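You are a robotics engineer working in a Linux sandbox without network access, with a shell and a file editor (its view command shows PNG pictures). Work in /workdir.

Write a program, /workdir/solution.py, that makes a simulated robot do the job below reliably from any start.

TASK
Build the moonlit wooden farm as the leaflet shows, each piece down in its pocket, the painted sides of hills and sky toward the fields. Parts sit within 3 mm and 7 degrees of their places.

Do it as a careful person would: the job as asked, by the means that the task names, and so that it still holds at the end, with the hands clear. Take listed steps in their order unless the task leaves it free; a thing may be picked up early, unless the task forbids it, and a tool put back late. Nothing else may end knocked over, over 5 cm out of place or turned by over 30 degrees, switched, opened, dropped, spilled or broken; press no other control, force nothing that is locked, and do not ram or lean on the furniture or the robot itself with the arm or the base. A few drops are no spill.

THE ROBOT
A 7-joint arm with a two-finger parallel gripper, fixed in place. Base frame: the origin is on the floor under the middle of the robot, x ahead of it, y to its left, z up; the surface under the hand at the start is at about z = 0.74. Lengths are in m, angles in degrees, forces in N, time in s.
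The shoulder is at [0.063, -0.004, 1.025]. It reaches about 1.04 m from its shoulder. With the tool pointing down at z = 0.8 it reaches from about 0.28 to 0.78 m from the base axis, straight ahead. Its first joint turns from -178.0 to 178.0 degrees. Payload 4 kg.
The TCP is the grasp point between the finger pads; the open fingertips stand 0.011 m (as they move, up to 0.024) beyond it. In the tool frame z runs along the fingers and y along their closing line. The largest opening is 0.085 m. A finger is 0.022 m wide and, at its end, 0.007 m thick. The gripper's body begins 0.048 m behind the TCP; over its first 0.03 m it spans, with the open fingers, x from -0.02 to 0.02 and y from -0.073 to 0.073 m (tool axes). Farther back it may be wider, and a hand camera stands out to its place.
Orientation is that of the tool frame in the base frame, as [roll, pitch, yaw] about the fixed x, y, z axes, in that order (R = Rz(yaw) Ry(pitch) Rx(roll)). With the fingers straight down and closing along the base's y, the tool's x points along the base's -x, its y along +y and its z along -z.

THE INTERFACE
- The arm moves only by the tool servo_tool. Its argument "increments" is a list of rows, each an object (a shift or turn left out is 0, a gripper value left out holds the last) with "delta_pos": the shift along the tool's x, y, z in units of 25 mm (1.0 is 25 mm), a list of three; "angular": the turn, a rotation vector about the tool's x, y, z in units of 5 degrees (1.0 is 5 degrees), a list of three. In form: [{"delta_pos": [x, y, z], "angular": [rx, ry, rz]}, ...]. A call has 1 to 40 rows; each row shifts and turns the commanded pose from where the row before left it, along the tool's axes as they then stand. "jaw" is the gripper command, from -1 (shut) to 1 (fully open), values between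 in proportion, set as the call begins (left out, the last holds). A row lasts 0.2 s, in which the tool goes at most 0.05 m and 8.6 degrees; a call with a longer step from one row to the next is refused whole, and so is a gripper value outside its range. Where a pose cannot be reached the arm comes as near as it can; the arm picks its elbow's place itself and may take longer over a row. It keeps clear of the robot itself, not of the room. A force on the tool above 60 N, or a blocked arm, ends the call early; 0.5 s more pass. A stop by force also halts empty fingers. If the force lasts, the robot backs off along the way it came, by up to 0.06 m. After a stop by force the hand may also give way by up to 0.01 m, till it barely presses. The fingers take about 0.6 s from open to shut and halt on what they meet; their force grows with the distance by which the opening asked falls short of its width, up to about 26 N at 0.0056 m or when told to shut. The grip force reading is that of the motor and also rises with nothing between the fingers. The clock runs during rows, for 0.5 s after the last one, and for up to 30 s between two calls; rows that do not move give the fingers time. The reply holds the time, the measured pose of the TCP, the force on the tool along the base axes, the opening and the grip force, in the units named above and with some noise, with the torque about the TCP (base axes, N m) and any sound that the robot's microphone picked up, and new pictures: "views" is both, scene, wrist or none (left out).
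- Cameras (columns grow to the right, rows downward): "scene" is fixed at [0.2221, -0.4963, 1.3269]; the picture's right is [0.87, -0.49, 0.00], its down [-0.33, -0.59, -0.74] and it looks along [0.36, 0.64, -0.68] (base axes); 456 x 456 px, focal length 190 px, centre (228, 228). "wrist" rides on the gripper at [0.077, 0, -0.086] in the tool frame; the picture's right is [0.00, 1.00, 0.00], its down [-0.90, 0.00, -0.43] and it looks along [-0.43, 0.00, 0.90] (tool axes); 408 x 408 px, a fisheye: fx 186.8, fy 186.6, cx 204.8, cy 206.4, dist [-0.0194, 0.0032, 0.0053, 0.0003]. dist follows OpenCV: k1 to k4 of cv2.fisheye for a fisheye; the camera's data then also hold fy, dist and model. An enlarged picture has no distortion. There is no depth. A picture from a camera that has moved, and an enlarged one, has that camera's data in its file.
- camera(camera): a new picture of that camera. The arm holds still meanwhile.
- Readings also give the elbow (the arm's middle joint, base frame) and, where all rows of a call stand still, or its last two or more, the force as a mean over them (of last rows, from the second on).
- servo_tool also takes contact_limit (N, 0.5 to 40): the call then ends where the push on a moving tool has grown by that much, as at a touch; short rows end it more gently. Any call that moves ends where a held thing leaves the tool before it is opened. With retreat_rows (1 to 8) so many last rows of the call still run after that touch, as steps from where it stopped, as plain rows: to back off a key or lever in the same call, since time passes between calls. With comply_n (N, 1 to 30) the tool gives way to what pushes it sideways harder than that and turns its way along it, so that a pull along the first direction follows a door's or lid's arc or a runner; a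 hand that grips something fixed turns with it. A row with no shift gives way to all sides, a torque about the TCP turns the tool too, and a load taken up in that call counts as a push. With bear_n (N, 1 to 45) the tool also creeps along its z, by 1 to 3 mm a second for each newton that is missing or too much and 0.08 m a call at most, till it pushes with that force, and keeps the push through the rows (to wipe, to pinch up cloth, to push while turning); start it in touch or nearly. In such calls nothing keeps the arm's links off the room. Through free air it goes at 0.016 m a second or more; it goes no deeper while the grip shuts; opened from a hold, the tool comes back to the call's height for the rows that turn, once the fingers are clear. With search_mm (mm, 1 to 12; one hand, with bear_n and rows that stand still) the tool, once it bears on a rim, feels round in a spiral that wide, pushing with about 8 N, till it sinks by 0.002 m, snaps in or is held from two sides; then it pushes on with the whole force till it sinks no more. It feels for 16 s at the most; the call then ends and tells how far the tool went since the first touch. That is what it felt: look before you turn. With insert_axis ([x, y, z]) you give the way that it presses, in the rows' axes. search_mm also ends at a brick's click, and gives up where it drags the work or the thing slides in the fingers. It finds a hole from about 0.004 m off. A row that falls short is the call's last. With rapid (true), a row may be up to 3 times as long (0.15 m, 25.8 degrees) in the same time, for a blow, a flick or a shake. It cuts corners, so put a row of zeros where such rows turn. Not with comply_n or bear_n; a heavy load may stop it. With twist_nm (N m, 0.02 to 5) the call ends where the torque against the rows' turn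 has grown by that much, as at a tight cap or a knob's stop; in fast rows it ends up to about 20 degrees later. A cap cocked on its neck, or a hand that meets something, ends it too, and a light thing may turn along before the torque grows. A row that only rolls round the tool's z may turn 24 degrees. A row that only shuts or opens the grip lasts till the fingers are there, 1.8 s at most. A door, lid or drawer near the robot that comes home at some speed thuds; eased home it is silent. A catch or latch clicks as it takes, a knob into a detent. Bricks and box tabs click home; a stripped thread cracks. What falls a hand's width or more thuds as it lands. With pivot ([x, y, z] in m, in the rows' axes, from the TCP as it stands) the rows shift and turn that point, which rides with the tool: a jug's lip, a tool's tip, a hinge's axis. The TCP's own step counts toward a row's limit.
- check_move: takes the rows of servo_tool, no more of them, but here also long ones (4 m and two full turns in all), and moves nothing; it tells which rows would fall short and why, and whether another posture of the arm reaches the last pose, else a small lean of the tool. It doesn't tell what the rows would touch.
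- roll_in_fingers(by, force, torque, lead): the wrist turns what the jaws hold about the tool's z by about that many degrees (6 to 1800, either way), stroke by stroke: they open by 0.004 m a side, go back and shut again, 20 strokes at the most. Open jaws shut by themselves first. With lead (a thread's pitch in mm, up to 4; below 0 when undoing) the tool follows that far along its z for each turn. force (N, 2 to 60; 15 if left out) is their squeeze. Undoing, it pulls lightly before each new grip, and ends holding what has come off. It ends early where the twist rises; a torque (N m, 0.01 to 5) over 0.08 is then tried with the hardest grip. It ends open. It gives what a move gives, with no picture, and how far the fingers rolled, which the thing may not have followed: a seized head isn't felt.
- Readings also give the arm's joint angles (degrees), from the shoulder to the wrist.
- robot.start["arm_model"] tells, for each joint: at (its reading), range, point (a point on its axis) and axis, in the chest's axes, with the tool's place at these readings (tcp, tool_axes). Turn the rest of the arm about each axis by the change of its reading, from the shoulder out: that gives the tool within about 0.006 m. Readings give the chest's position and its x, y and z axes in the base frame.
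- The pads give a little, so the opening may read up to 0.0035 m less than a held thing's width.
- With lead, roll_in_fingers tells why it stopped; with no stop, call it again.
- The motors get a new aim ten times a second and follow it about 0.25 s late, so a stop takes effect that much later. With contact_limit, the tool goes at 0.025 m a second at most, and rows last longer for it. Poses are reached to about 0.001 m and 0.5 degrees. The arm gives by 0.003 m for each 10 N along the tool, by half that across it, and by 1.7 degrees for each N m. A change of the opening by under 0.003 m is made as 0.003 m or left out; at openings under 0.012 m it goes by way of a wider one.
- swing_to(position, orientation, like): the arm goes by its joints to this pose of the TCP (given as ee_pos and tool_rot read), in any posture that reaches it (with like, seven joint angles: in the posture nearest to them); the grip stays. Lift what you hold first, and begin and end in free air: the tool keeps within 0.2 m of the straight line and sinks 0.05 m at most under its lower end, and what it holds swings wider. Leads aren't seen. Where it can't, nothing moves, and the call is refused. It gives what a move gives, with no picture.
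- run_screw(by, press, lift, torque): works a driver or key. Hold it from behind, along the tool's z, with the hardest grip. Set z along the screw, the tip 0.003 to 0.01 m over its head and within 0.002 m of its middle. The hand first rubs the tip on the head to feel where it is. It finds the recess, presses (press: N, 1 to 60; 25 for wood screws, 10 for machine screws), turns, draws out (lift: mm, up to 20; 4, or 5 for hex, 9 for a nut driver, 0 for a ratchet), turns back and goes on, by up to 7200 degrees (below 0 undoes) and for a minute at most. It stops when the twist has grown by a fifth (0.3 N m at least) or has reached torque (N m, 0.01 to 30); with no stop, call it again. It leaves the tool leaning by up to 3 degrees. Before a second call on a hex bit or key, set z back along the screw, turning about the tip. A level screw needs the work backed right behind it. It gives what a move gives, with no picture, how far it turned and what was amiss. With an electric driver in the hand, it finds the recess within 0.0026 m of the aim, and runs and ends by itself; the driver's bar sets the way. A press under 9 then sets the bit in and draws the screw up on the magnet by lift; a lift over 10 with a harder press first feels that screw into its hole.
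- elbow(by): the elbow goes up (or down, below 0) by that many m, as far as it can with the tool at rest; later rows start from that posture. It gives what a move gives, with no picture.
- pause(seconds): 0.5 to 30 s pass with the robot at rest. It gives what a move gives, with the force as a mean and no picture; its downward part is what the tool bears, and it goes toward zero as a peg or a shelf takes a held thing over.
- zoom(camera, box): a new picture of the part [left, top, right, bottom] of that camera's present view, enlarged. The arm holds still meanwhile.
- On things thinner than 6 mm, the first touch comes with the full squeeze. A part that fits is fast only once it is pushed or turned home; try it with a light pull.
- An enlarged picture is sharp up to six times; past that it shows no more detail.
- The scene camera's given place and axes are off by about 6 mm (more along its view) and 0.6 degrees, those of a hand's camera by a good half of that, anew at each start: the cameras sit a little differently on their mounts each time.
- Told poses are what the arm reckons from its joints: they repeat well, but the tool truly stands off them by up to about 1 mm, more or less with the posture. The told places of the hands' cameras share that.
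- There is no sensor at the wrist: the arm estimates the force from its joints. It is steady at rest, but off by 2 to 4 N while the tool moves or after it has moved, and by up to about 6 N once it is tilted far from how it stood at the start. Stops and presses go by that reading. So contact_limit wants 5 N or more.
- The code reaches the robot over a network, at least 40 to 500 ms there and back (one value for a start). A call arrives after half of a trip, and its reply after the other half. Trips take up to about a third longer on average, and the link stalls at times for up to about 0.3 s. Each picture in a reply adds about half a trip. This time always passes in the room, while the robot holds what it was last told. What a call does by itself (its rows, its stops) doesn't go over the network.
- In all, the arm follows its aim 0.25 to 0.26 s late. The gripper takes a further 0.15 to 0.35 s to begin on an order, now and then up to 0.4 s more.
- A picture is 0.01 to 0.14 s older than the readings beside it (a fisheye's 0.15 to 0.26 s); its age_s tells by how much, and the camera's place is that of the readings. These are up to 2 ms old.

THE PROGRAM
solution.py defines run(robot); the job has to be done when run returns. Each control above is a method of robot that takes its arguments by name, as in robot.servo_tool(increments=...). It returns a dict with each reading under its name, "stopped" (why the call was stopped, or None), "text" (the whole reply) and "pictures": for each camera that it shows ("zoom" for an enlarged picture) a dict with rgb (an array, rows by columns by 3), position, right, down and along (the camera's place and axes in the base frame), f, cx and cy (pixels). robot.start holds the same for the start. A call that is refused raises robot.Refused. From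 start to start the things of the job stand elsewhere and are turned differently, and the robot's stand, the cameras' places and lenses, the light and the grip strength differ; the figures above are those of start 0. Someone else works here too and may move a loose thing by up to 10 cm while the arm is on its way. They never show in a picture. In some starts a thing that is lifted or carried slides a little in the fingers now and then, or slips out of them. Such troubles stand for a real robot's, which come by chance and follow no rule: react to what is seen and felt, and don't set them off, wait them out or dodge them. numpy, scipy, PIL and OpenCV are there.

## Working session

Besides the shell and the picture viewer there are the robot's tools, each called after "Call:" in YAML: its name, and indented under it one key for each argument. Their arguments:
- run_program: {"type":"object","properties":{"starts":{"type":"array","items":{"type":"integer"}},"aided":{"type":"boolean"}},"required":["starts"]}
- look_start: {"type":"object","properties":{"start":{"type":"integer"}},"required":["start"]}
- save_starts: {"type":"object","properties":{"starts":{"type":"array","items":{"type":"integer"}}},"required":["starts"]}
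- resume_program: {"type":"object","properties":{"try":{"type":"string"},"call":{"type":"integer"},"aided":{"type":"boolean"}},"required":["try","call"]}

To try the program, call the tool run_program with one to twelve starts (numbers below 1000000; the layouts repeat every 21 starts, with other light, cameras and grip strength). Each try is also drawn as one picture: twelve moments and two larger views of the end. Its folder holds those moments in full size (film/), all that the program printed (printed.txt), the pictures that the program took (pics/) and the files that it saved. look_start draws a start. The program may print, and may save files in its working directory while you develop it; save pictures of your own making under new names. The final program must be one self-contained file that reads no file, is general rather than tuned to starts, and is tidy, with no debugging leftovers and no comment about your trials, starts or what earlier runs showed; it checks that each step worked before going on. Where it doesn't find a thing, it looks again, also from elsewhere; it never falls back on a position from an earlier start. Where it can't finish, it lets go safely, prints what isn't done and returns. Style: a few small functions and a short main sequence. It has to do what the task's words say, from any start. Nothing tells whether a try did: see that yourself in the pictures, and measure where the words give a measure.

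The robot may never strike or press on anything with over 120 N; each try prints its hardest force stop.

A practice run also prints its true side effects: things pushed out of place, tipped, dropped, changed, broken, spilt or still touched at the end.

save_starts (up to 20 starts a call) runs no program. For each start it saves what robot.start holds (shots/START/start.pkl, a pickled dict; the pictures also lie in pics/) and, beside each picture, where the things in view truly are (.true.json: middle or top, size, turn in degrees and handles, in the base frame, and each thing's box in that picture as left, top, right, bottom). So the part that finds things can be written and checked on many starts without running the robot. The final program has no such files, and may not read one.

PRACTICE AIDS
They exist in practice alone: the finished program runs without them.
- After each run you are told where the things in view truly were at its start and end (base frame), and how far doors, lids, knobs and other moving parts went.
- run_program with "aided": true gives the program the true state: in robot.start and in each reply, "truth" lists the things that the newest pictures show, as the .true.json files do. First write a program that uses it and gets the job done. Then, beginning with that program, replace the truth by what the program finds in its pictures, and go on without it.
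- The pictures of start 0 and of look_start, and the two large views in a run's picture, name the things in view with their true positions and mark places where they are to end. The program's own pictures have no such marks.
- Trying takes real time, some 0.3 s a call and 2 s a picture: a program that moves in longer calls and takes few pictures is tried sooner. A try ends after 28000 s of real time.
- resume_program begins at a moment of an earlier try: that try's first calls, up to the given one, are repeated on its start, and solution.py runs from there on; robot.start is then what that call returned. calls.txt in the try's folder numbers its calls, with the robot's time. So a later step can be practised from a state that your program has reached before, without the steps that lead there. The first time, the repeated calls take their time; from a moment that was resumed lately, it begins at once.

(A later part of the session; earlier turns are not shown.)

```bash
cd /workdir; cat src/45_pieces.py src/47_scene.py
```

```text
# ---------------------------------------------------------------- pieces in pictures

def outline(shape, pose, view):
    """For each painted solid: its paint, its points on the piece's silhouette, their pixels and normals."""
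    polygons = []
    for _, corners in shape.solids:
        pixels = view.project(apply(pose, corners))
        order = cv2.convexHull(pixels.astype(np.float32), returnPoints=False).ravel()
        sides = np.roll(pixels[order], -1, 0) - pixels[order]
        normals = unit(sides[:, ::-1] * (1, -1))
        polygons.append((corners[np.r_[order, order[0]]], np.linalg.norm(sides, axis=1), normals,
                         (normals * pixels[order]).sum(1)))
    spacing = max(2, max(2 * MM, shape.radius / 25) / view.pixel_size(apply(pose, shape.middle)))
    for (paint, _), (corners, lengths, normals, _) in zip(shape.solids, polygons):
        ends = np.r_[0, np.cumsum(lengths)]
        along = np.linspace(0, ends[-1], min(300, int(ends[-1] / spacing) + 3))[1:-1]
        points = np.transpose([np.interp(along, ends, column) for column in corners.T])
        pixels, outward = view.project(apply(pose, points)), normals[np.searchsorted(ends, along) - 1]
        free = np.all([((pixels + outward) @ sides.T > limits).any(1) for _, _, sides, limits in polygons], 0)
        free &= view.shows(pixels) & view.shows(pixels + 3 * outward)
        if paint != "wood" and free.any():
            yield paint, points[free], pixels[free], outward[free]


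def find_edges(shape, pose, view, ground, reach):
    """The silhouette's points in sight, their normals, and how many pixels out the edge truly is (or NaN)."""
    span = max(3, reach * MM / view.pixel_size(apply(pose, shape.middle)))
    steps = np.arange(-span - 3, span + 3, 0.25)
    found = [(np.zeros((0, 3)), np.zeros((0, 2)), np.zeros(0))]
    for paint, points, pixels, normals in outline(shape, pose, view):
        lines = pixels[:, None] + steps[:, None] * normals[:, None]
        match, colour = cv2.blur(sample(view.paints[paint], lines), (7, 1)), sample(view.rgb, lines)
        drop = (match[:, :-24] - match[:, 24:]).clip(0)
        strength = drop * np.linalg.norm(colour[:, 15:-9] - colour[:, 9:-15], axis=-1)
        rows, top = np.arange(len(lines)), (strength / (1 + (steps[12:-12] / span) ** 2)).argmax(1)
        peak = (strength - 0.6 * strength[rows, top, None]).clip(1e-9) * (np.abs(steps[12:-12] - steps[top + 12, None]) < 2)
        offsets = np.where((drop[rows, top] > 0.2) & (strength[rows, top] > 2), peak @ steps[12:-12] / peak.sum(1), np.nan)
        inside, spots = pixels - 2 * normals, apply(pose, points)
        covered = (sample(view.painted, inside) > 0.7) & (match.max(1) < 0.5)
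        in_sight = ~covered & (spots[:, 2] > ground.at(spots) - 3 * MM)
        found.append((points[in_sight], normals[in_sight], offsets[in_sight]))
    return [np.concatenate(column) for column in zip(*found)]


def fit_piece(shape, pose, views, ground, play, reaches=(6, 4, 3, 2, 1.5), pivot=None):
    """Adjusts a piece's pose to its silhouettes, within a play (mm, degrees) along and about the pivot's axes."""
    pivot, step = shift(*apply(pose, shape.middle)) if pivot is None else pivot, np.zeros(7)

    def moved(step):
        return pivot @ nudge(step) @ inverse(pivot) @ pose

    for reach in reaches:
        equations = [np.zeros((0, 9))]
        for view in views:
            points, normals, offsets = find_edges(shape, moved(step), view, ground, reach)
            size = view.pixel_size(pivot[:3, 3]) / MM
            pixels = view.project(np.array([apply(moved(step + 0.1 * change), points) for change in np.eye(7)]))
            slopes = np.c_[((pixels[:6] - pixels[6]) * normals).sum(-1).T * size / 0.1, np.ones(len(points))]
            noise = np.full(len(points), np.hypot(0.15, 0.4 * size))
            equations.append(np.c_[slopes, offsets * size + slopes[:, :6] @ step[:6], noise][~np.isnan(offsets)])
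        slopes, wanted, noise = np.split(np.vstack(equations), (7, 8), axis=1)
        for _ in range(4):
            misfit = (slopes @ step[:, None] - wanted) / np.maximum(0.25 * reach, 2 * noise)
            weighted = slopes / (1 + misfit ** 2) / (4 * noise ** 2)
            step = np.linalg.solve(weighted.T @ slopes + np.diag(1 / np.r_[play, 0.3] ** 2), weighted.T @ wanted).ravel()
    return moved(step)


def likeness(shape, pose, views, ground):
    """How well the views show the piece in this pose, by its outline and its paints (0 to 1)."""
    edges, paints = [np.zeros(3)], [np.zeros(10)]
    for view in views:
        offsets = find_edges(shape, pose, view, ground, 2)[2]
        edges.append(np.nan_to_num(np.exp(-(offsets / np.hypot(1.2, MM / view.pixel_size(pose[:3, 3]))) ** 2)))
        match = np.full(view.hidden.shape, np.nan, np.float32)
        solids = [(paint, ground.cut(apply(pose, corners))) for paint, corners in shape.solids]
        for paint, corners in sorted(solids, key=lambda solid: -np.linalg.norm(solid[1].mean(0) - view.pose[:3, 3])):
            np.copyto(match, view.paints[paint], where=view.silhouette([corners]) > view.hidden)
        paints.append(match[(match > 0.4) | (match >= 0) & (view.painted < 0.7)] > 0.4)
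    return np.concatenate(edges).mean() * np.concatenate(paints).mean()


def fit_cases(shape, pose, views, ground, cases, pivot=None):
    """The score and the pose that each case leads to: a play, the reaches, and how unlikely the case is."""
    poses = [fit_piece(shape, pose, views, ground, play, reaches, pivot) for play, reaches, _ in cases]
    return [(likeness(shape, pose, views, ground) - doubt, pose) for pose, (_, _, doubt) in zip(poses, cases)]


def likeliest(finds):
    return max(finds, key=lambda find: find[0])


def showing(views, shape, pose):
    return [view for view in views if view.shows(view.project(apply(pose, shape.points))).mean() > 0.25]


def stars(pose, views):
    """The area (mm2) of the bright specks that the views show on the front of a sky in this pose."""
    face = apply(pose, np.stack(np.meshgrid(-4.5, range(-105, 105), range(50, 122)), -1)[:, 0] * MM)
    area = 0
    for view in views:
        if apply(inverse(pose), view.pose[:3, 3])[0] < -0.02:
            pixels = view.project(face)
            specks = cv2.morphologyEx(sample(view.rgb, pixels)[..., 0], cv2.MORPH_TOPHAT, np.ones((15, 15))) > 30
            area += np.sum(specks & (cv2.blur(sample(view.paints["navy"], pixels), (21, 21)) > 0.7))
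    return area


def guesses(shape, view, taken, ground, attitudes):
    """For each patch of the piece's paint outside the taken area: a rough score and the pose that covers it best."""
    match = np.where((view.hidden > 0) | (taken > 0), 0.4, view.paints[shape.paint]).astype(np.float32)
    patches = cv2.morphologyEx((match > 0.55).astype(np.uint8), cv2.MORPH_OPEN, np.ones((4, 4)))
    solids = [corners for paint, corners in shape.solids if paint == shape.paint]
    middle = np.vstack(solids).mean(0)
    for (left, top, width, height, area), centre in zip(*(part[1:] for part in cv2.connectedComponentsWithStats(patches)[2:])):
        size = view.pixel_size(view.on_level(centre, TABLE_Z))
        if not 0.25 * np.prod(np.sort(shape.size)[:2]) < area * size ** 2 < 40 * shape.radius ** 2:
            continue
        floor, border = ground.at(view.on_level(centre, TABLE_Z + BOARD_TOP)), int(2 * shape.radius / size)
        gains = cv2.copyMakeBorder(match - 0.5, *[border] * 4, cv2.BORDER_CONSTANT, value=-0.1)
        gains, tried = gains[top:top + height + 2 * border, left:left + width + 2 * border], []
        for attitude in attitudes:
            level = floor - apply(attitude, shape.points - middle)[:, 2].min()
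            pose = shift(*view.on_level(centre, level)) @ attitude @ shift(*-middle)
            polygons = [view.project(apply(pose, corners)) for corners in solids]
            corner, extent = np.vstack(polygons).min(0), np.ptp(np.vstack(polygons), axis=0).astype(int) + 1
            mask = filled(np.minimum(extent[::-1], gains.shape), [pixels - corner for pixels in polygons])
            _, gain, _, at = cv2.minMaxLoc(cv2.matchTemplate(gains, mask, cv2.TM_CCORR))
            spot = view.on_level(centre - corner + at + (left - border, top - border), level)
            tried.append((gain / max(area, mask.sum()), shift(*spot) @ attitude @ shift(*-middle)))
        yield likeliest(tried)


def fit_resting(shape, pose, views, ground, lean):
    """The likeness and pose of a piece that rests on something, leaning by up to about so many degrees."""
    views = showing(views, shape, pose)
    pose = fit_piece(shape, pose, views, ground, (20, 20, 5, lean, lean, 15), (8, 8, 5, 3))
    corners = apply(pose, shape.points)
    levels = np.sort(ground.at(corners))
    gaps = corners[:, 2].min() - levels[np.diff(levels, prepend=0) > 3 * MM]
    if pose[2, 2] > 0.99 and ground.at(pose[:3, 3]) > TABLE_Z + 2 * MAT_TOP:
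        gaps = np.r_[gaps, gaps[-1] + (shape.sink if levels[-1] > TABLE_Z + RACK_TOP + 3 * MM else RACK_DEPTH)]
    poses = [fit_piece(shape, shift(z=-gap) @ pose, views, ground, (20, 20, 0.4, lean, lean, 15), (5, 3, 1.5))
             for gap in [*gaps[gaps < 14 * MM]] + [0] * int(gaps[-1] > 5 * MM or lean > 1 and np.abs(gaps).min() > 3 * MM)]
    return likeliest((likeness(shape, pose, views, ground), pose) for pose in poses)


def fit_astride(shape, pose, views, ground):
    """For a small piece over the edge of a step: the scores and poses that starting from various leans leads to."""
    if pose is not None and shape.small and np.ptp(ground.at(apply(pose, shape.points))) > 3 * MM:
        for axis in ring(1, 0, 8):
            score, fitted = fit_resting(shape, about(apply(pose, shape.middle), turn(axis, 15)) @ pose, views, ground, 10)
            yield score - 0.035, fitted


def find_piece(shape, views, taken, ground, enough=1.0):
    """The likeness and the pose of the best match for a piece; standing counts as likelier than fallen or leaning."""
    best = (0.0, None)
    for fallen, rest in enumerate(shape.rests):
        attitudes = [turn(Z, yaw) @ rest for yaw in range(0, 360 if fallen else 360 // (shape.folds or 360), 15)]
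        rough = [guess for view, mask in zip(views, taken) for guess in guesses(shape, view, mask, ground, attitudes)]
        for _, pose in sorted(rough, key=lambda guess: -guess[0])[:4]:
            flips = (0, 180) if fallen or shape.folds == 1 else [0]
            for flip, lean in itertools.product(flips, (0.01, 10)):
                score, fitted = fit_resting(shape, about(apply(pose, shape.middle), turn(Z, flip)) @ pose, views, ground, lean)
                best = likeliest([best, (score - 0.04 * bool(fallen) - 0.005 * lean, fitted)])
            if best[0] > enough:
                return best
    return best


# ---------------------------------------------------------------- what stands where

def kind(place):
    return "tree" if place.endswith("tree") else place


class Piece:
    def __init__(self, name):
        self.name, self.shape, self.pose = name, SHAPES[name], None

    def solids(self):
        return [] if self.pose is None else [apply(self.pose, corners) for _, corners in self.shape.solids]

    @property
    def middle(self):
        return apply(self.pose, self.shape.middle)

    @property
    def top(self):
        return apply(self.pose, self.shape.points)[:, 2].max()

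    @property
    def tilt(self):
        return angle(Z, self.pose[:3, 2])

    def resolve(self, upward):
        """Picks one of the poses that look alike: a round piece's y axis level, a plain block's top end that way."""
        if self.shape.folds == 0 and self.pose[2, 2] < 0.999:
            self.pose = self.pose @ turn(Z, np.degrees(np.arctan2(-self.pose[2, 1], -self.pose[2, 0])))
        if self.name == "chimney" and self.pose[:3, 2] @ (2 * Z + unit(upward)) < 0:
            self.pose = self.pose @ about(self.shape.middle, turn(X, 180))


class Scene:
    """The board, its surroundings and the pieces, as far as they have been seen.

    The rack's frame has the sky's slot where the board's frame has it; that slot is the place called "rack".
    """

    def __init__(self, board, views):
        self.board, self.mat, self.leaflet = board, find_mat(views, board), find_leaflet(views, board)
        self.pieces = [Piece(name) for name in sorted([*SHAPES, "tree", "tree"], key=lambda name: -SHAPES[name].radius)]
        self.sky, self.rack, self.seated = self.pieces[0], None, {}
        front = apply(inverse(board), self.mat)[:, 0].min() / MM - 40
        self.table = apply(board, box((front, front + 650), (-600, 600), (-29, 20)))
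        self.move_board(board)
        self.search(views, self.sky)
        if self.sky.pose is None:
            raise Failed("the sky is not in sight")
        x, y, _ = apply(inverse(board), self.sky.middle)
        self.rack = board @ shift(x - POCKETS["sky"][0] * MM, y, RACK_TOP - BOARD_TOP)
        self.sky.pose = None
        self.move_board(board)

    def move_board(self, board):
        """Notes where the board is now, with all that sits in it."""
        for piece in self.seated.values():
            piece.pose = board @ inverse(self.board) @ piece.pose
        self.board = board
        self.ground = Relief([self.mat, apply(board, BOARD)] + ([] if self.rack is None else [apply(self.rack, RACK)]))

    def empty_pockets(self):
        return [place for place in POCKETS if place not in self.seated]

    def loose(self):
        return [piece for piece in self.pieces if piece not in self.seated.values()]

    def uppermost(self, place):
        """Whether a piece sits in this place with no other on it."""
        return place in self.seated and all(STACKED[upper][0] != place for upper in STACKED if upper in self.seated)

    def undo(self, place):
        """Takes a place for empty again, and with a top-heavy piece those that stand close behind it."""
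        for undone in TOP_HEAVY[TOP_HEAVY.index(place):] if place in TOP_HEAVY else [place]:
            self.seated.pop(undone, None)

    def on_board(self, piece):
        return piece.pose is not None and (np.abs(apply(inverse(self.board), piece.middle)) < BOARD.max(0))[:2].all()

    def seat(self, place):
        """The pose in which a piece sits home in that place."""
        if place in STACKED:
            return self.seated[STACKED[place][0]].pose @ shift(z=STACKED[place][1] * MM)
        if place == "rack":
            return self.rack @ shift(POCKETS["sky"][0] * MM, 0, -RACK_DEPTH)
        x, y, *size = POCKETS[place]
        return self.board @ shift(x * MM, y * MM, -SHAPES[kind(place)].sink) @ turn(Z, sum(size[2:]))

    def relief(self, *without):
        solids = [solid for piece in self.pieces if piece not in without for solid in piece.solids()]
        return Relief([self.leaflet] + solids, self.ground)

    def search(self, views, piece, enough=0.7, before=None, least=0.35):
        """Looks for a piece in the views; one that lies is taken to have fallen outward, unless it was seen before."""
        known = [self.leaflet] + [solid for other in self.pieces if other is not piece for solid in other.solids()]
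        taken = [cv2.dilate(view.silhouette(known), np.ones((5, 5))) + 1 - view.silhouette([self.table]) for view in views]
        finds = [find_piece(piece.shape, views, taken, self.ground, enough)]
        if before is not None:
            score, pose = fit_resting(piece.shape, before, views, self.ground, 10)
            finds.append((score - 0.1, pose))
        finds += fit_astride(piece.shape, likeliest(finds)[1], views, self.ground)
        score, pose = likeliest(finds)
        piece.pose = pose if score > least else None
        if score > least:
            piece.resolve(piece.middle - self.board[:3, 3] if before is None else before[:3, 2])
            if piece is self.sky:
                self.face_sky(views)
        piece.score = score; keep('find', piece.name, pose, views)  # DEV
        if score < 0.55: note('  find', piece.name, score, None if pose is None else (vec(inverse(self.board) @ pose)[:3], round(angle(Z, pose[:3, 2]))))  # DEV

    def face_sky(self, views):
        """Takes the side with the stars for the sky's front or, where none show, the side toward the fields."""
        sides = (self.sky.pose, self.sky.pose @ turn(Z, 180))
        note("  stars", *[stars(pose, views) for pose in sides])  # DEV
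        self.sky.pose = max(sides, key=lambda pose: stars(pose, views) + 25 * pose[:3, 0] @ self.board[:3, 0])

    def search_lost(self, views):
        for piece in self.pieces:
            if piece.pose is None:
                self.search(views, piece)

    def misses(self, views, piece):
        """Whether the views fail to show a piece where it was."""
        return likeness(piece.shape, piece.pose, showing(views, piece.shape, piece.pose), self.ground) < 0.25

    def search_moved(self, views):
        """Looks for the loose pieces that no longer show where they were."""
        for piece in self.loose():
            before = piece.pose
            if before is not None and self.misses(views, piece):
                self.search(views, piece, least=0.5)
                piece.pose = before if piece.pose is None else piece.pose
                note("  gone", piece.name, apart(before, piece.pose)[0] * 1000)  # DEV
```

```bash
cd /workdir; cat src/50_arm.py src/60_plan.py src/70_setup.py; cat dev/build.py dev/hook.py
```

```text
# ---------------------------------------------------------------- the arm

DOWN, WRIST, LEAST_STRETCH = turn(X, 180), -0.31 * Z, 0.28


def fingertips(gap):
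    """How far the fingertips stand beyond the TCP at this opening."""
    return np.sqrt(0.057 ** 2 - (gap / 2 - 0.005) ** 2) - 0.0325


def finger_links(gap):
    """The fingers in the tool's frame, as solids between two rectangles each."""
    tip, half = fingertips(gap) / MM, gap / 2 / MM
    levels = [(11, half, half + 7, tip), (11.5, half, half + 7, tip - 5), (12, half, half + 13.5, tip - 6),
              (12, half, half + 14, tip - 38), (20, half, half + 31, tip - 47), (20, 0, 63.5 + 0.2 * half, -60 - 0.58 * half),
              (20, 0, 50 + 0.5 * half, -100)]
    cuts = [box((-x, x), (inner, outer), [z]) for x, inner, outer, z in levels]
    return [np.vstack(pair) * (1, side, 1) for pair in zip(cuts, cuts[1:]) for side in (1, -1)]


@functools.lru_cache(None)
def hand_points(gap):
    """Points all over the fingers, the cameras and the wrist."""
    cameras = [box((-57, 102), (-19, 19), (-122, -82)), box((35, 82), (-47, 47), (-168, -135))]
    points = [ring(39 if behind < 170 else 48, -behind) * MM for behind in (*range(100, 200, 10), *range(200, 360, 25))]
    for corners in finger_links(gap) + cameras:
        grid = corners.reshape(2, 2, 2, 3)
        for _ in range(3):
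            count = 2 + int(np.abs(grid[1] - grid[0]).max() / (5 * MM if corners[:, 2].max() > -0.03 else 10 * MM))
            grid = np.linspace(grid[0], grid[1], count, axis=2)
        points.append(grid[np.pad(np.zeros(np.array(grid.shape[:3]) - 2, bool), 1, constant_values=True)])
    return np.vstack(points)


class Arm:
    """Moves the tool between poses and knows which poses it can reach."""

    def __init__(self, robot):
        self.robot, self.state = robot, robot.start
        self.aim, self.board = self.pose, None
        model = robot.start["arm_model"]
        chest = frame(np.transpose(robot.start["chest axes"]), robot.start["chest position"])
        self.rest, self.limits = np.radians(model["at"]), np.radians(model["range"]) + (0.07, -0.07)
        self.hinges, self.axes = apply(chest, model["point"]), unit(np.array(model["axis"]) @ chest[:3, :3].T)
        self.tool = chest @ frame(np.transpose(model["tool_axes"]), model["tcp"])

    @property
    def pose(self):
        return frame(Rotation.from_euler("xyz", self.state["tool_rot"], degrees=True).as_matrix(), self.state["ee_pos"])

    @property
    def gap(self):
        return self.state["finger_gap"]

    def forward(self, joints):
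        """The tool's pose and the Jacobian at these joint angles."""
        chain, hinges, axes = np.eye(4), [], []
        for hinge, axis, change in zip(self.hinges, self.axes, joints - self.rest):
            hinges.append(apply(chain, hinge))
            axes.append(chain[:3, :3] @ axis)
            rotation = cv2.Rodrigues(axis * change)[0]
            chain = chain @ frame(rotation, hinge - rotation @ hinge)
        pose = chain @ self.tool
        return pose, np.vstack([np.cross(axes, pose[:3, 3] - hinges).T, 0.3 * np.transpose(axes)])

    def twist(self, pose):
        """How far the hand is turned from having its camera on the side away from the robot."""
        heading = np.degrees(np.arctan2(pose[1, 0] + pose[0, 1], pose[0, 0] - pose[1, 1]))
        return (heading - self.bearing(pose[:3, 3]) + 180) % 360 - 180

    def coordinates(self, pose):
        """A pose as position, lean from the vertical, and twist."""
        return np.r_[pose[:3, 3], unit(np.cross(-Z, pose[:3, 2])) * angle(-Z, pose[:3, 2]), self.twist(pose)]

    def pose_at(self, where):
        return shift(*where[:3]) @ turn(where[3:6], 1) @ turn(Z, self.bearing(where[:3]) + where[6]) @ DOWN

    def bearing(self, point):
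        return np.degrees(np.arctan2(*(point - self.hinges[0])[1::-1]))

    def stretch(self, pose):
        """How far the wrist is from the shoulder."""
        return np.linalg.norm(apply(pose, WRIST) - self.hinges[1])

    def posture(self, pose):
        """Joint angles (degrees) that reach the pose with the elbow up and the wrist over the table, or None."""
        beside_table = self.board is not None and abs(apply(inverse(self.board) @ pose, WRIST)[1]) > 0.57
        if beside_table or self.stretch(pose) < LEAST_STRETCH:
            return None
        joints = np.radians([self.bearing(pose[:3, 3]), 35, 0, 80, 0, 65, self.twist(pose)])
        ease = np.array([1, 1, 0.2, 1, 1, 1, 1])
        for _ in range(25):
            reached, jacobian = self.forward(joints)
            error = np.r_[pose[:3, 3] - reached[:3, 3], 0.3 * cv2.Rodrigues(pose[:3, :3] @ reached[:3, :3].T)[0].ravel()]
            if np.linalg.norm(error) < MM:
                inside = (joints > self.limits[:, 0]).all() and (joints < self.limits[:, 1]).all()
                return np.degrees(joints) if inside and joints[3] > np.radians(14) else None
            jacobian = jacobian * ease
            step = jacobian.T @ np.linalg.solve(jacobian @ jacobian.T + 1e-4 * np.eye(6), error) * ease
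            joints = joints + step * min(1, 0.5 / np.abs(step).max())
        return None

    def reaches(self, *poses):
        return all(self.posture(pose) is not None for pose in poses)

    def way(self, start, end, pace, ease=3):
        """The poses, a row apart, on a way that eases in and out and is straight but for rounding the robot's base."""
        a, b = self.coordinates(start), self.coordinates(end)
        base = self.hinges[0, :2]
        nearest = min(np.linalg.norm(a[:2] - base), np.linalg.norm(b[:2] - base), 0.27)
        for count in itertools.count(max(1, int(apart(start, end)[0] / pace), int(apart(start, end)[1] / 8))):
            speeds = np.minimum(np.minimum(np.arange(count), np.arange(count)[::-1]) + 1, ease)
            stops = a + (b - a) * (np.cumsum(speeds) / speeds.sum())[:, None]
            stops[:, :2] = base + unit(stops[:, :2] - base) * np.linalg.norm(stops[:, :2] - base, axis=1)[:, None].clip(nearest)
            poses = [self.pose_at(stop) for stop in stops]
            if (np.array([apart(p, q) for p, q in zip([start] + poses, poses)]) <= (pace, 8.2)).all():
                return poses

    def move(self, *targets, pace=45 * MM, rest=0, gap=None, **options):
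        """Goes through the targets and rests for some rows. Returns why it was stopped, or None."""
        if gap is not None:
            options["jaw"] = float(np.clip(gap / 0.0425 - 1, -1, 1))
        poses = [self.aim]
        for target in targets:
            poses += self.way(poses[-1], target, pace)
        steps = [inverse(p) @ q for p, q in zip(poses, poses[1:])] + [np.eye(4)] * rest
        rows = [{"delta_pos": (step[:3, 3] / 0.025).tolist(),
                 "angular": (Rotation.from_matrix(step[:3, :3]).as_rotvec(degrees=True) / 5).tolist()} for step in steps]
        for first in range(0, len(rows), 40):
            self.state = self.robot.servo_tool(increments=rows[first:first + 40], **options)
            if self.state["stopped"] and "as was asked" not in self.state["stopped"] or "reach" in self.state["text"]: note("  STOP", self.state["stopped"], self.state["wrist_force"], [l for l in self.state["text"].split("\n") if l.split(":")[0] not in self.state])  # DEV
            if self.state["stopped"]:
                break
        distance, degrees = apart(self.pose, poses[-1])
        if (distance > 3 * MM or degrees > 1.5) and not options.get("contact_limit"): note("  SHORT", distance * 1000, degrees, self.state["joint angles"])  # DEV
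        arrived = max(distance / MM, 2 * degrees) < (1.8 if rest else 4) and not self.state["stopped"]
        self.aim = poses[-1] if arrived else self.pose
        return self.state["stopped"]

    def travel(self, *targets, **options):
        """Moves through what should be free air."""
        if self.move(*targets, **options):
            raise Failed(self.state["stopped"])

    def settle(self, target, point):
        """Goes to the target and, as the arm moves in coarse steps, lines a point of the tool up by slight tilts."""
        self.travel(target, pace=6 * MM)
        for attempt in range(8):
            lever = self.pose[:3, :3] @ point
            miss = (apply(target, point) - apply(self.pose, point)) * (1, 1, 0)
            if np.linalg.norm(miss) < (0.25 + 0.03 * attempt) * MM:
                break
            if np.linalg.norm(miss) > 0.75 * MM or attempt % 3 == 2 or apart(self.aim, target)[1] > 1.5:
                self.travel(shift(*miss) @ self.aim)
            else:
                self.travel(about(self.aim[:3, 3], turn(np.cross(lever, miss), np.degrees(1 / (lever @ lever)))) @ self.aim)
        self.attempts = attempt  # DEV

    def press(self, way, force):
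        """Shifts the tool slowly along the way until it meets this force, and eases off again."""
        target = shift(*way) @ self.aim
        stopped = self.move(target, pace=max(1.5 * MM, np.linalg.norm(way) / 14), contact_limit=force)
        short = (target[:3, 3] - self.pose[:3, 3]) @ unit(way)
        reached = shift(*-short * unit(way)) @ target
        self.aim = reached if stopped else target
        if not stopped and short > MM:
            self.move(reached)

    def needs_swing(self, twist):
        return abs(twist - self.twist(self.aim)) > 45 or abs(self.state["joint angles"][2]) > 22

    def twist_to(self, twist):
        """Makes a large twist on the spot by the joints, which also brings the elbow back up."""
        target = self.pose_at(np.r_[self.coordinates(self.aim)[:6], twist])
        joints = self.posture(target) if self.needs_swing(twist) else None
        if joints is None:
            return
        try:
            self.state = self.robot.swing_to(
                position=target[:3, 3].tolist(), like=joints.tolist(),
                orientation=Rotation.from_matrix(target[:3, :3]).as_euler("xyz", degrees=True).tolist())
        except self.robot.Refused:
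            return
        self.aim = self.pose if self.state["stopped"] else target

    def grip(self, gap):
        self.move(rest=1, gap=gap)


class Eye:
    """The hand camera."""

    def __init__(self, arm):
        self.arm, self.lens = arm, View(arm.robot.start["pictures"]["wrist"])
        self.place = inverse(arm.pose) @ self.lens.told
        self.mount, self.gain = np.eye(4), 1.0

    def view(self, picture):
        view = View(picture, self.mount, self.gain)
        view.hidden = view.silhouette([apply(self.arm.pose, link) for link in finger_links(self.arm.gap)])
        return view

    def wide(self):
        return self.view(self.arm.robot.camera(camera="wrist")["pictures"]["wrist"])

    def zoom(self, point, radius):
        """An enlarged picture of what lies within radius of the point."""
        camera = self.arm.pose @ self.place @ self.mount
        middle = self.lens.project(point, camera)
        half = np.clip(0.9 * self.lens.focal[0] * np.arctan(radius / np.linalg.norm(point - camera[:3, 3])), 30, 110)
        middle = middle.clip(half, len(self.lens.rgb) - half)
        box = np.r_[middle - half, middle + half].round().astype(int).tolist()
        return self.view(self.arm.robot.zoom(camera="wrist", box=box)["pictures"]["zoom"])

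    def vantage(self, point, offset, twist=0.0):
        """The tool pose that puts the camera at point + offset, with the point well clear of the fingers."""
        lean = unit(np.cross(Z, offset)) * angle(Z, offset)
        return self.arm.pose_at(np.r_[point + offset, lean, twist]) @ turn(Y, 15) @ shift(*-self.place[:3, 3])


# ---------------------------------------------------------------- choosing a grasp

Plan = namedtuple("Plan", "cost grasp width target")
PICK_ROOM, RELEASE_ROOM = 8 * MM, 5 * MM


def pinches(shape):
    """The lines along which the fingers can close on a piece: a cost, a tool pose on the line, and the width."""
    sides = (90, 270) if shape.folds else range(0, 360, 15)
    for (yaw, width, y, z), side in itertools.product(shape.holds, sides):
        awkward = 0 if shape.small else 2 * yaw + (y / 10) ** 2
        yield awkward, shift(0, y * MM, z * MM) @ turn(Z, yaw + side) @ DOWN, width * MM
    if shape.small:
        for side in (90, 270):
            yield 80, shift(*shape.middle) @ turn(X, side), shape.size[2]


def grasps(shape, pose, lean):
    """The ways to hold a piece with the hand leaning so far at most, as lists of variants of one direction.

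    A variant is a cost, the tool's pose in the piece's frame, and the width.
    """
    asides = (0, 6, -6, 10, -10) + (14, -14) * bool(shape.folds)
    slope = 0.95 if not shape.small else 0.6 if shape.folds else 0.3
    for (awkward, line, width), pitch in itertools.product(pinches(shape), (-5, 5, *range(-180, 180, 10))):
        tool = line @ turn(Y, pitch)
        if angle(-Z, (pose @ tool)[:3, 2]) < lean and abs((pose @ tool)[2, 1]) < slope:
            variants = [(awkward + 0.3 * (12 - bite) ** 2 + 0.8 * aside ** 2,
                         tool @ shift(aside * MM, 0, bite * MM - fingertips(width)), width)
                        for bite in (12, 8, 4.5, 2.5, 0) for aside in asides]
            yield sorted(variants, key=lambda variant: variant[0])


def plan_move(arm, relief, shape, pose, targets, lean):
    """The easiest way to take a piece and put it at one of the targets, the hand leaning so far at most there; or None."""
    cramped, reachable = {}, {}

    def tightness(tool, gap):
        key = (tool.round(3) + 0).tobytes(), gap
        if key not in cramped:
            points = apply(tool, hand_points(gap))
            cramped[key] = next((cost for around, cost in ((1, np.inf), (2, 50), (4, 20), (7, 7))
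                                 if relief.room(points, around) < 1.2 * MM), 0)
        return cramped[key]

    def reaches(tool, gap):
        key = (tool.round(2) + 0).tobytes(), tightness(tool, gap)
        if key not in reachable:
            approach = apply(tool, hand_points(gap)) - np.outer((0, 0.012, 0.024), unit(tool[:3, 3] * (1, 1, 0)))[:, None]
            lift = max(0.07, 0.015 - relief.room(np.vstack(approach), 4)) if shape.small else 0.04
            reachable[key] = arm.reaches(shift(z=lift) @ tool, tool)
        return reachable[key]

    ways = []
    for variants in grasps(shape, pose, 65):
        pick = pose @ variants[0][1]
        first = arm.twist(pick)
        for target in targets:
            place = target @ variants[0][1]
            if -place[2, 2] > np.cos(np.radians(lean + 1)):
                last = arm.twist(place)
                turning = 0.12 * abs(last - first) + 0.04 * abs(first - arm.state["joint angles"][6]) + (first ** 4 + last ** 4) / 70 ** 4
                leaning = 100 * (1 + pick[2, 2] + abs(pick[2, 1])) + 120 * (1 + place[2, 2]) + 0.7 * angle(-Z, place[:3, 2])
                ways.append((turning + leaning, variants, target))
    best = Plan(np.inf, None, None, None)
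    for effort, variants, target in sorted(ways, key=lambda way: way[0]):
        for cost, grasp, width in variants:
            ends = (pose @ grasp, width + PICK_ROOM), (target @ grasp, width + RELEASE_ROOM)
            if effort + cost < best.cost and tightness(*ends[0]) < np.inf:
                cost += effort + sum(tightness(*end) for end in ends)
                if cost < best.cost and all(reaches(*end) for end in ends):
                    best = Plan(cost, grasp, width, target)
    return best if best.cost < np.inf else None


# ---------------------------------------------------------------- getting to know the table

SURVEY = [(-0.1, -0.33), (-0.1, -0.11), (-0.1, 0.11), (-0.1, 0.33), (0.15, 0.33), (0.15, 0.11), (0.13, -0.11), (0.13, -0.33)]
FIXED = [1e-5] * 6


def fly(arm, target):
    """Goes to a pose through free air, twisting the hand first, and comes to rest."""
    arm.twist_to(arm.twist(target))
    arm.travel(target, rest=3)


def find_board(arm, eye):
    fly(arm, frame(arm.aim[:3, :3], (*arm.aim[:2, 3], TABLE_Z + 0.34)))
    for reach, bearing in itertools.product((0.47, 0.58), (-20, 30, -60, 70)):
        fly(arm, eye.vantage(apply(turn(Z, bearing), (reach, 0, TABLE_Z)), 0.45 * Z))
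        view = eye.zoom(match_board(eye.wide())[:3, 3], 0.15)
        board, _, share = fit_board([view], match_board(view), eye.mount, (5, 4, 2), (10, 10, 10, 1, 1, 3), FIXED)
        if share > 0.7:
            return board
    raise Failed("the board is not in sight")


def calibrate(arm, eye, board):
    """Finds how the camera truly sits, from tilted, shifted and turned views of the board; returns the board's pose."""
    centre, views = board[:3, 3], []
    tilted = [eye.vantage(centre, board[:3, :3] @ offset) for offset in ((0, 0.13, 0.2), (0.12, 0, 0.2), (0, -0.13, 0.2))]
    level = [arm.pose_at(np.r_[apply(board, (0, y, z)), 0, 0, 0, twist])
             for y, z, twist in ((-0.13, 0.2, 0), (0.13, 0.2, 0), (0, 0.2, 0), (0, 0.1, 110), (0, 0.1, -110), (0, 0.1, 0))]
    fly(arm, shift(z=0.12) @ level[2])
    for index, pose in enumerate(tilted + level):
        fly(arm, pose)
        views.append(eye.zoom(centre, 0.1) if index < 6 else eye.zoom(centre + 0.02 * pose[:3, 0], 0.06))
    for some, reaches in ((views[:6], (5, 4, 3)), (views, (4, 3, 2, 1, 1))):
        board, eye.mount, share = fit_board(some, board, eye.mount, reaches, (10, 10, 2, 0.1, 0.1, 2), (4, 4, 4, 0.5, 0.5, 0.5))
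    note("CAL", share, vec(eye.mount), vec(board))  # DEV
    if share < 0.7:
        raise Failed("the camera could not be calibrated")
    fly(arm, shift(z=0.12) @ level[2])
    return shift(*board[:3, 3]) @ turn(Z, np.degrees(np.arctan2(board[1, 0], board[0, 0])))


def survey(arm, eye, board):
    """Views from high above the table around the board."""
    views = []
    for x, y in SURVEY:
        fly(arm, eye.vantage(apply(board, (x, y, -0.02)), 0.42 * Z))
        views.append(eye.zoom(apply(board, (x, y, -0.02)), 0.22))
    return views


def explore(arm, eye):
    """Finds the board, sets the camera's mount and colours, and finds the pieces."""
    board = arm.board = calibrate(arm, eye, find_board(arm, eye))
    views = survey(arm, eye, board)
    colours = np.vstack([view.raw[::4, ::4].reshape(-1, 3) for view in views])
    eye.gain = 190 / np.median(colours[(colours.min(1) > 100) & (colours.max(1) < 1.3 * colours.min(1))], 0)
    for view in views:
        view.balance(eye.gain)
    scene = Scene(board, views)
    scene.search_lost(views)
    return scene


import sys,glob,re
src=''.join(open(f).read() for f in sorted(glob.glob('/workdir/src/*.py')))
clean=''.join(l for l in src.splitlines(True) if not l.rstrip().endswith('# DEV'))
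open('/workdir/dev/core.py','w').write(clean)
extra=''.join(open(f'/workdir/dev/{f}.py').read() for f in sys.argv[1:] if f!='final')
if len(sys.argv)>1: open('/workdir/solution.py','w').write((src.rstrip()+'\n\n\n'+extra) if extra else clean.rstrip()+'\n')
import pickle as _pickle, time as _time, os as _os, builtins as _b, traceback as _tb
np.set_printoptions(suppress=True, precision=1, linewidth=200)
LOG, KEEP, CTX = [], [], {}
def _logged(method):
    def wrapped(self, *a, **k):
        v = method(self, *a, **k); CTX['arm'] = self.arm
        LOG.append(dict(told=v.told, pose=v.pose, focal=v.focal, centre=v.centre, distortion=v.distortion, gain=self.gain, tool=self.arm.pose, args=a,
                        gap=self.arm.state['finger_gap'], time=self.arm.state['time'], q=self.arm.state['joint angles'], png=cv2.imencode('.jpg', v.raw, [cv2.IMWRITE_JPEG_QUALITY, 95, cv2.IMWRITE_JPEG_SAMPLING_FACTOR, cv2.IMWRITE_JPEG_SAMPLING_FACTOR_444])[1]))
        v.index = len(LOG) - 1
        return v
    return wrapped
Eye.zoom, Eye.wide = _logged(Eye.zoom), _logged(Eye.wide)
def dump(**extra): _pickle.dump(dict(log=LOG, keep=KEEP, **extra), open('log.pkl', 'wb'))
def vec(T): return np.r_[T[:3,3]*1000,Rotation.from_matrix(T[:3,:3]).as_rotvec(degrees=True)]
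def note(*a):
    with open('out.txt', 'a') as f: _b.print('%5.0f v%-3d' % (CTX['arm'].state['time'] if CTX else 0, len(LOG) - 1), *[('%.2f' % x if isinstance(x, (float, np.floating)) else x) for x in a], file=f)
def keep(tag, name, pose, views): KEEP.append((tag, name, pose, [v.index for v in views]))
_run = run
def run(robot):
    try: _run(robot)
    except Exception: note(_tb.format_exc()); print('CRASH', _tb.format_exc()[-400:])
    note('END cpu', _time.process_time()); dump()
```

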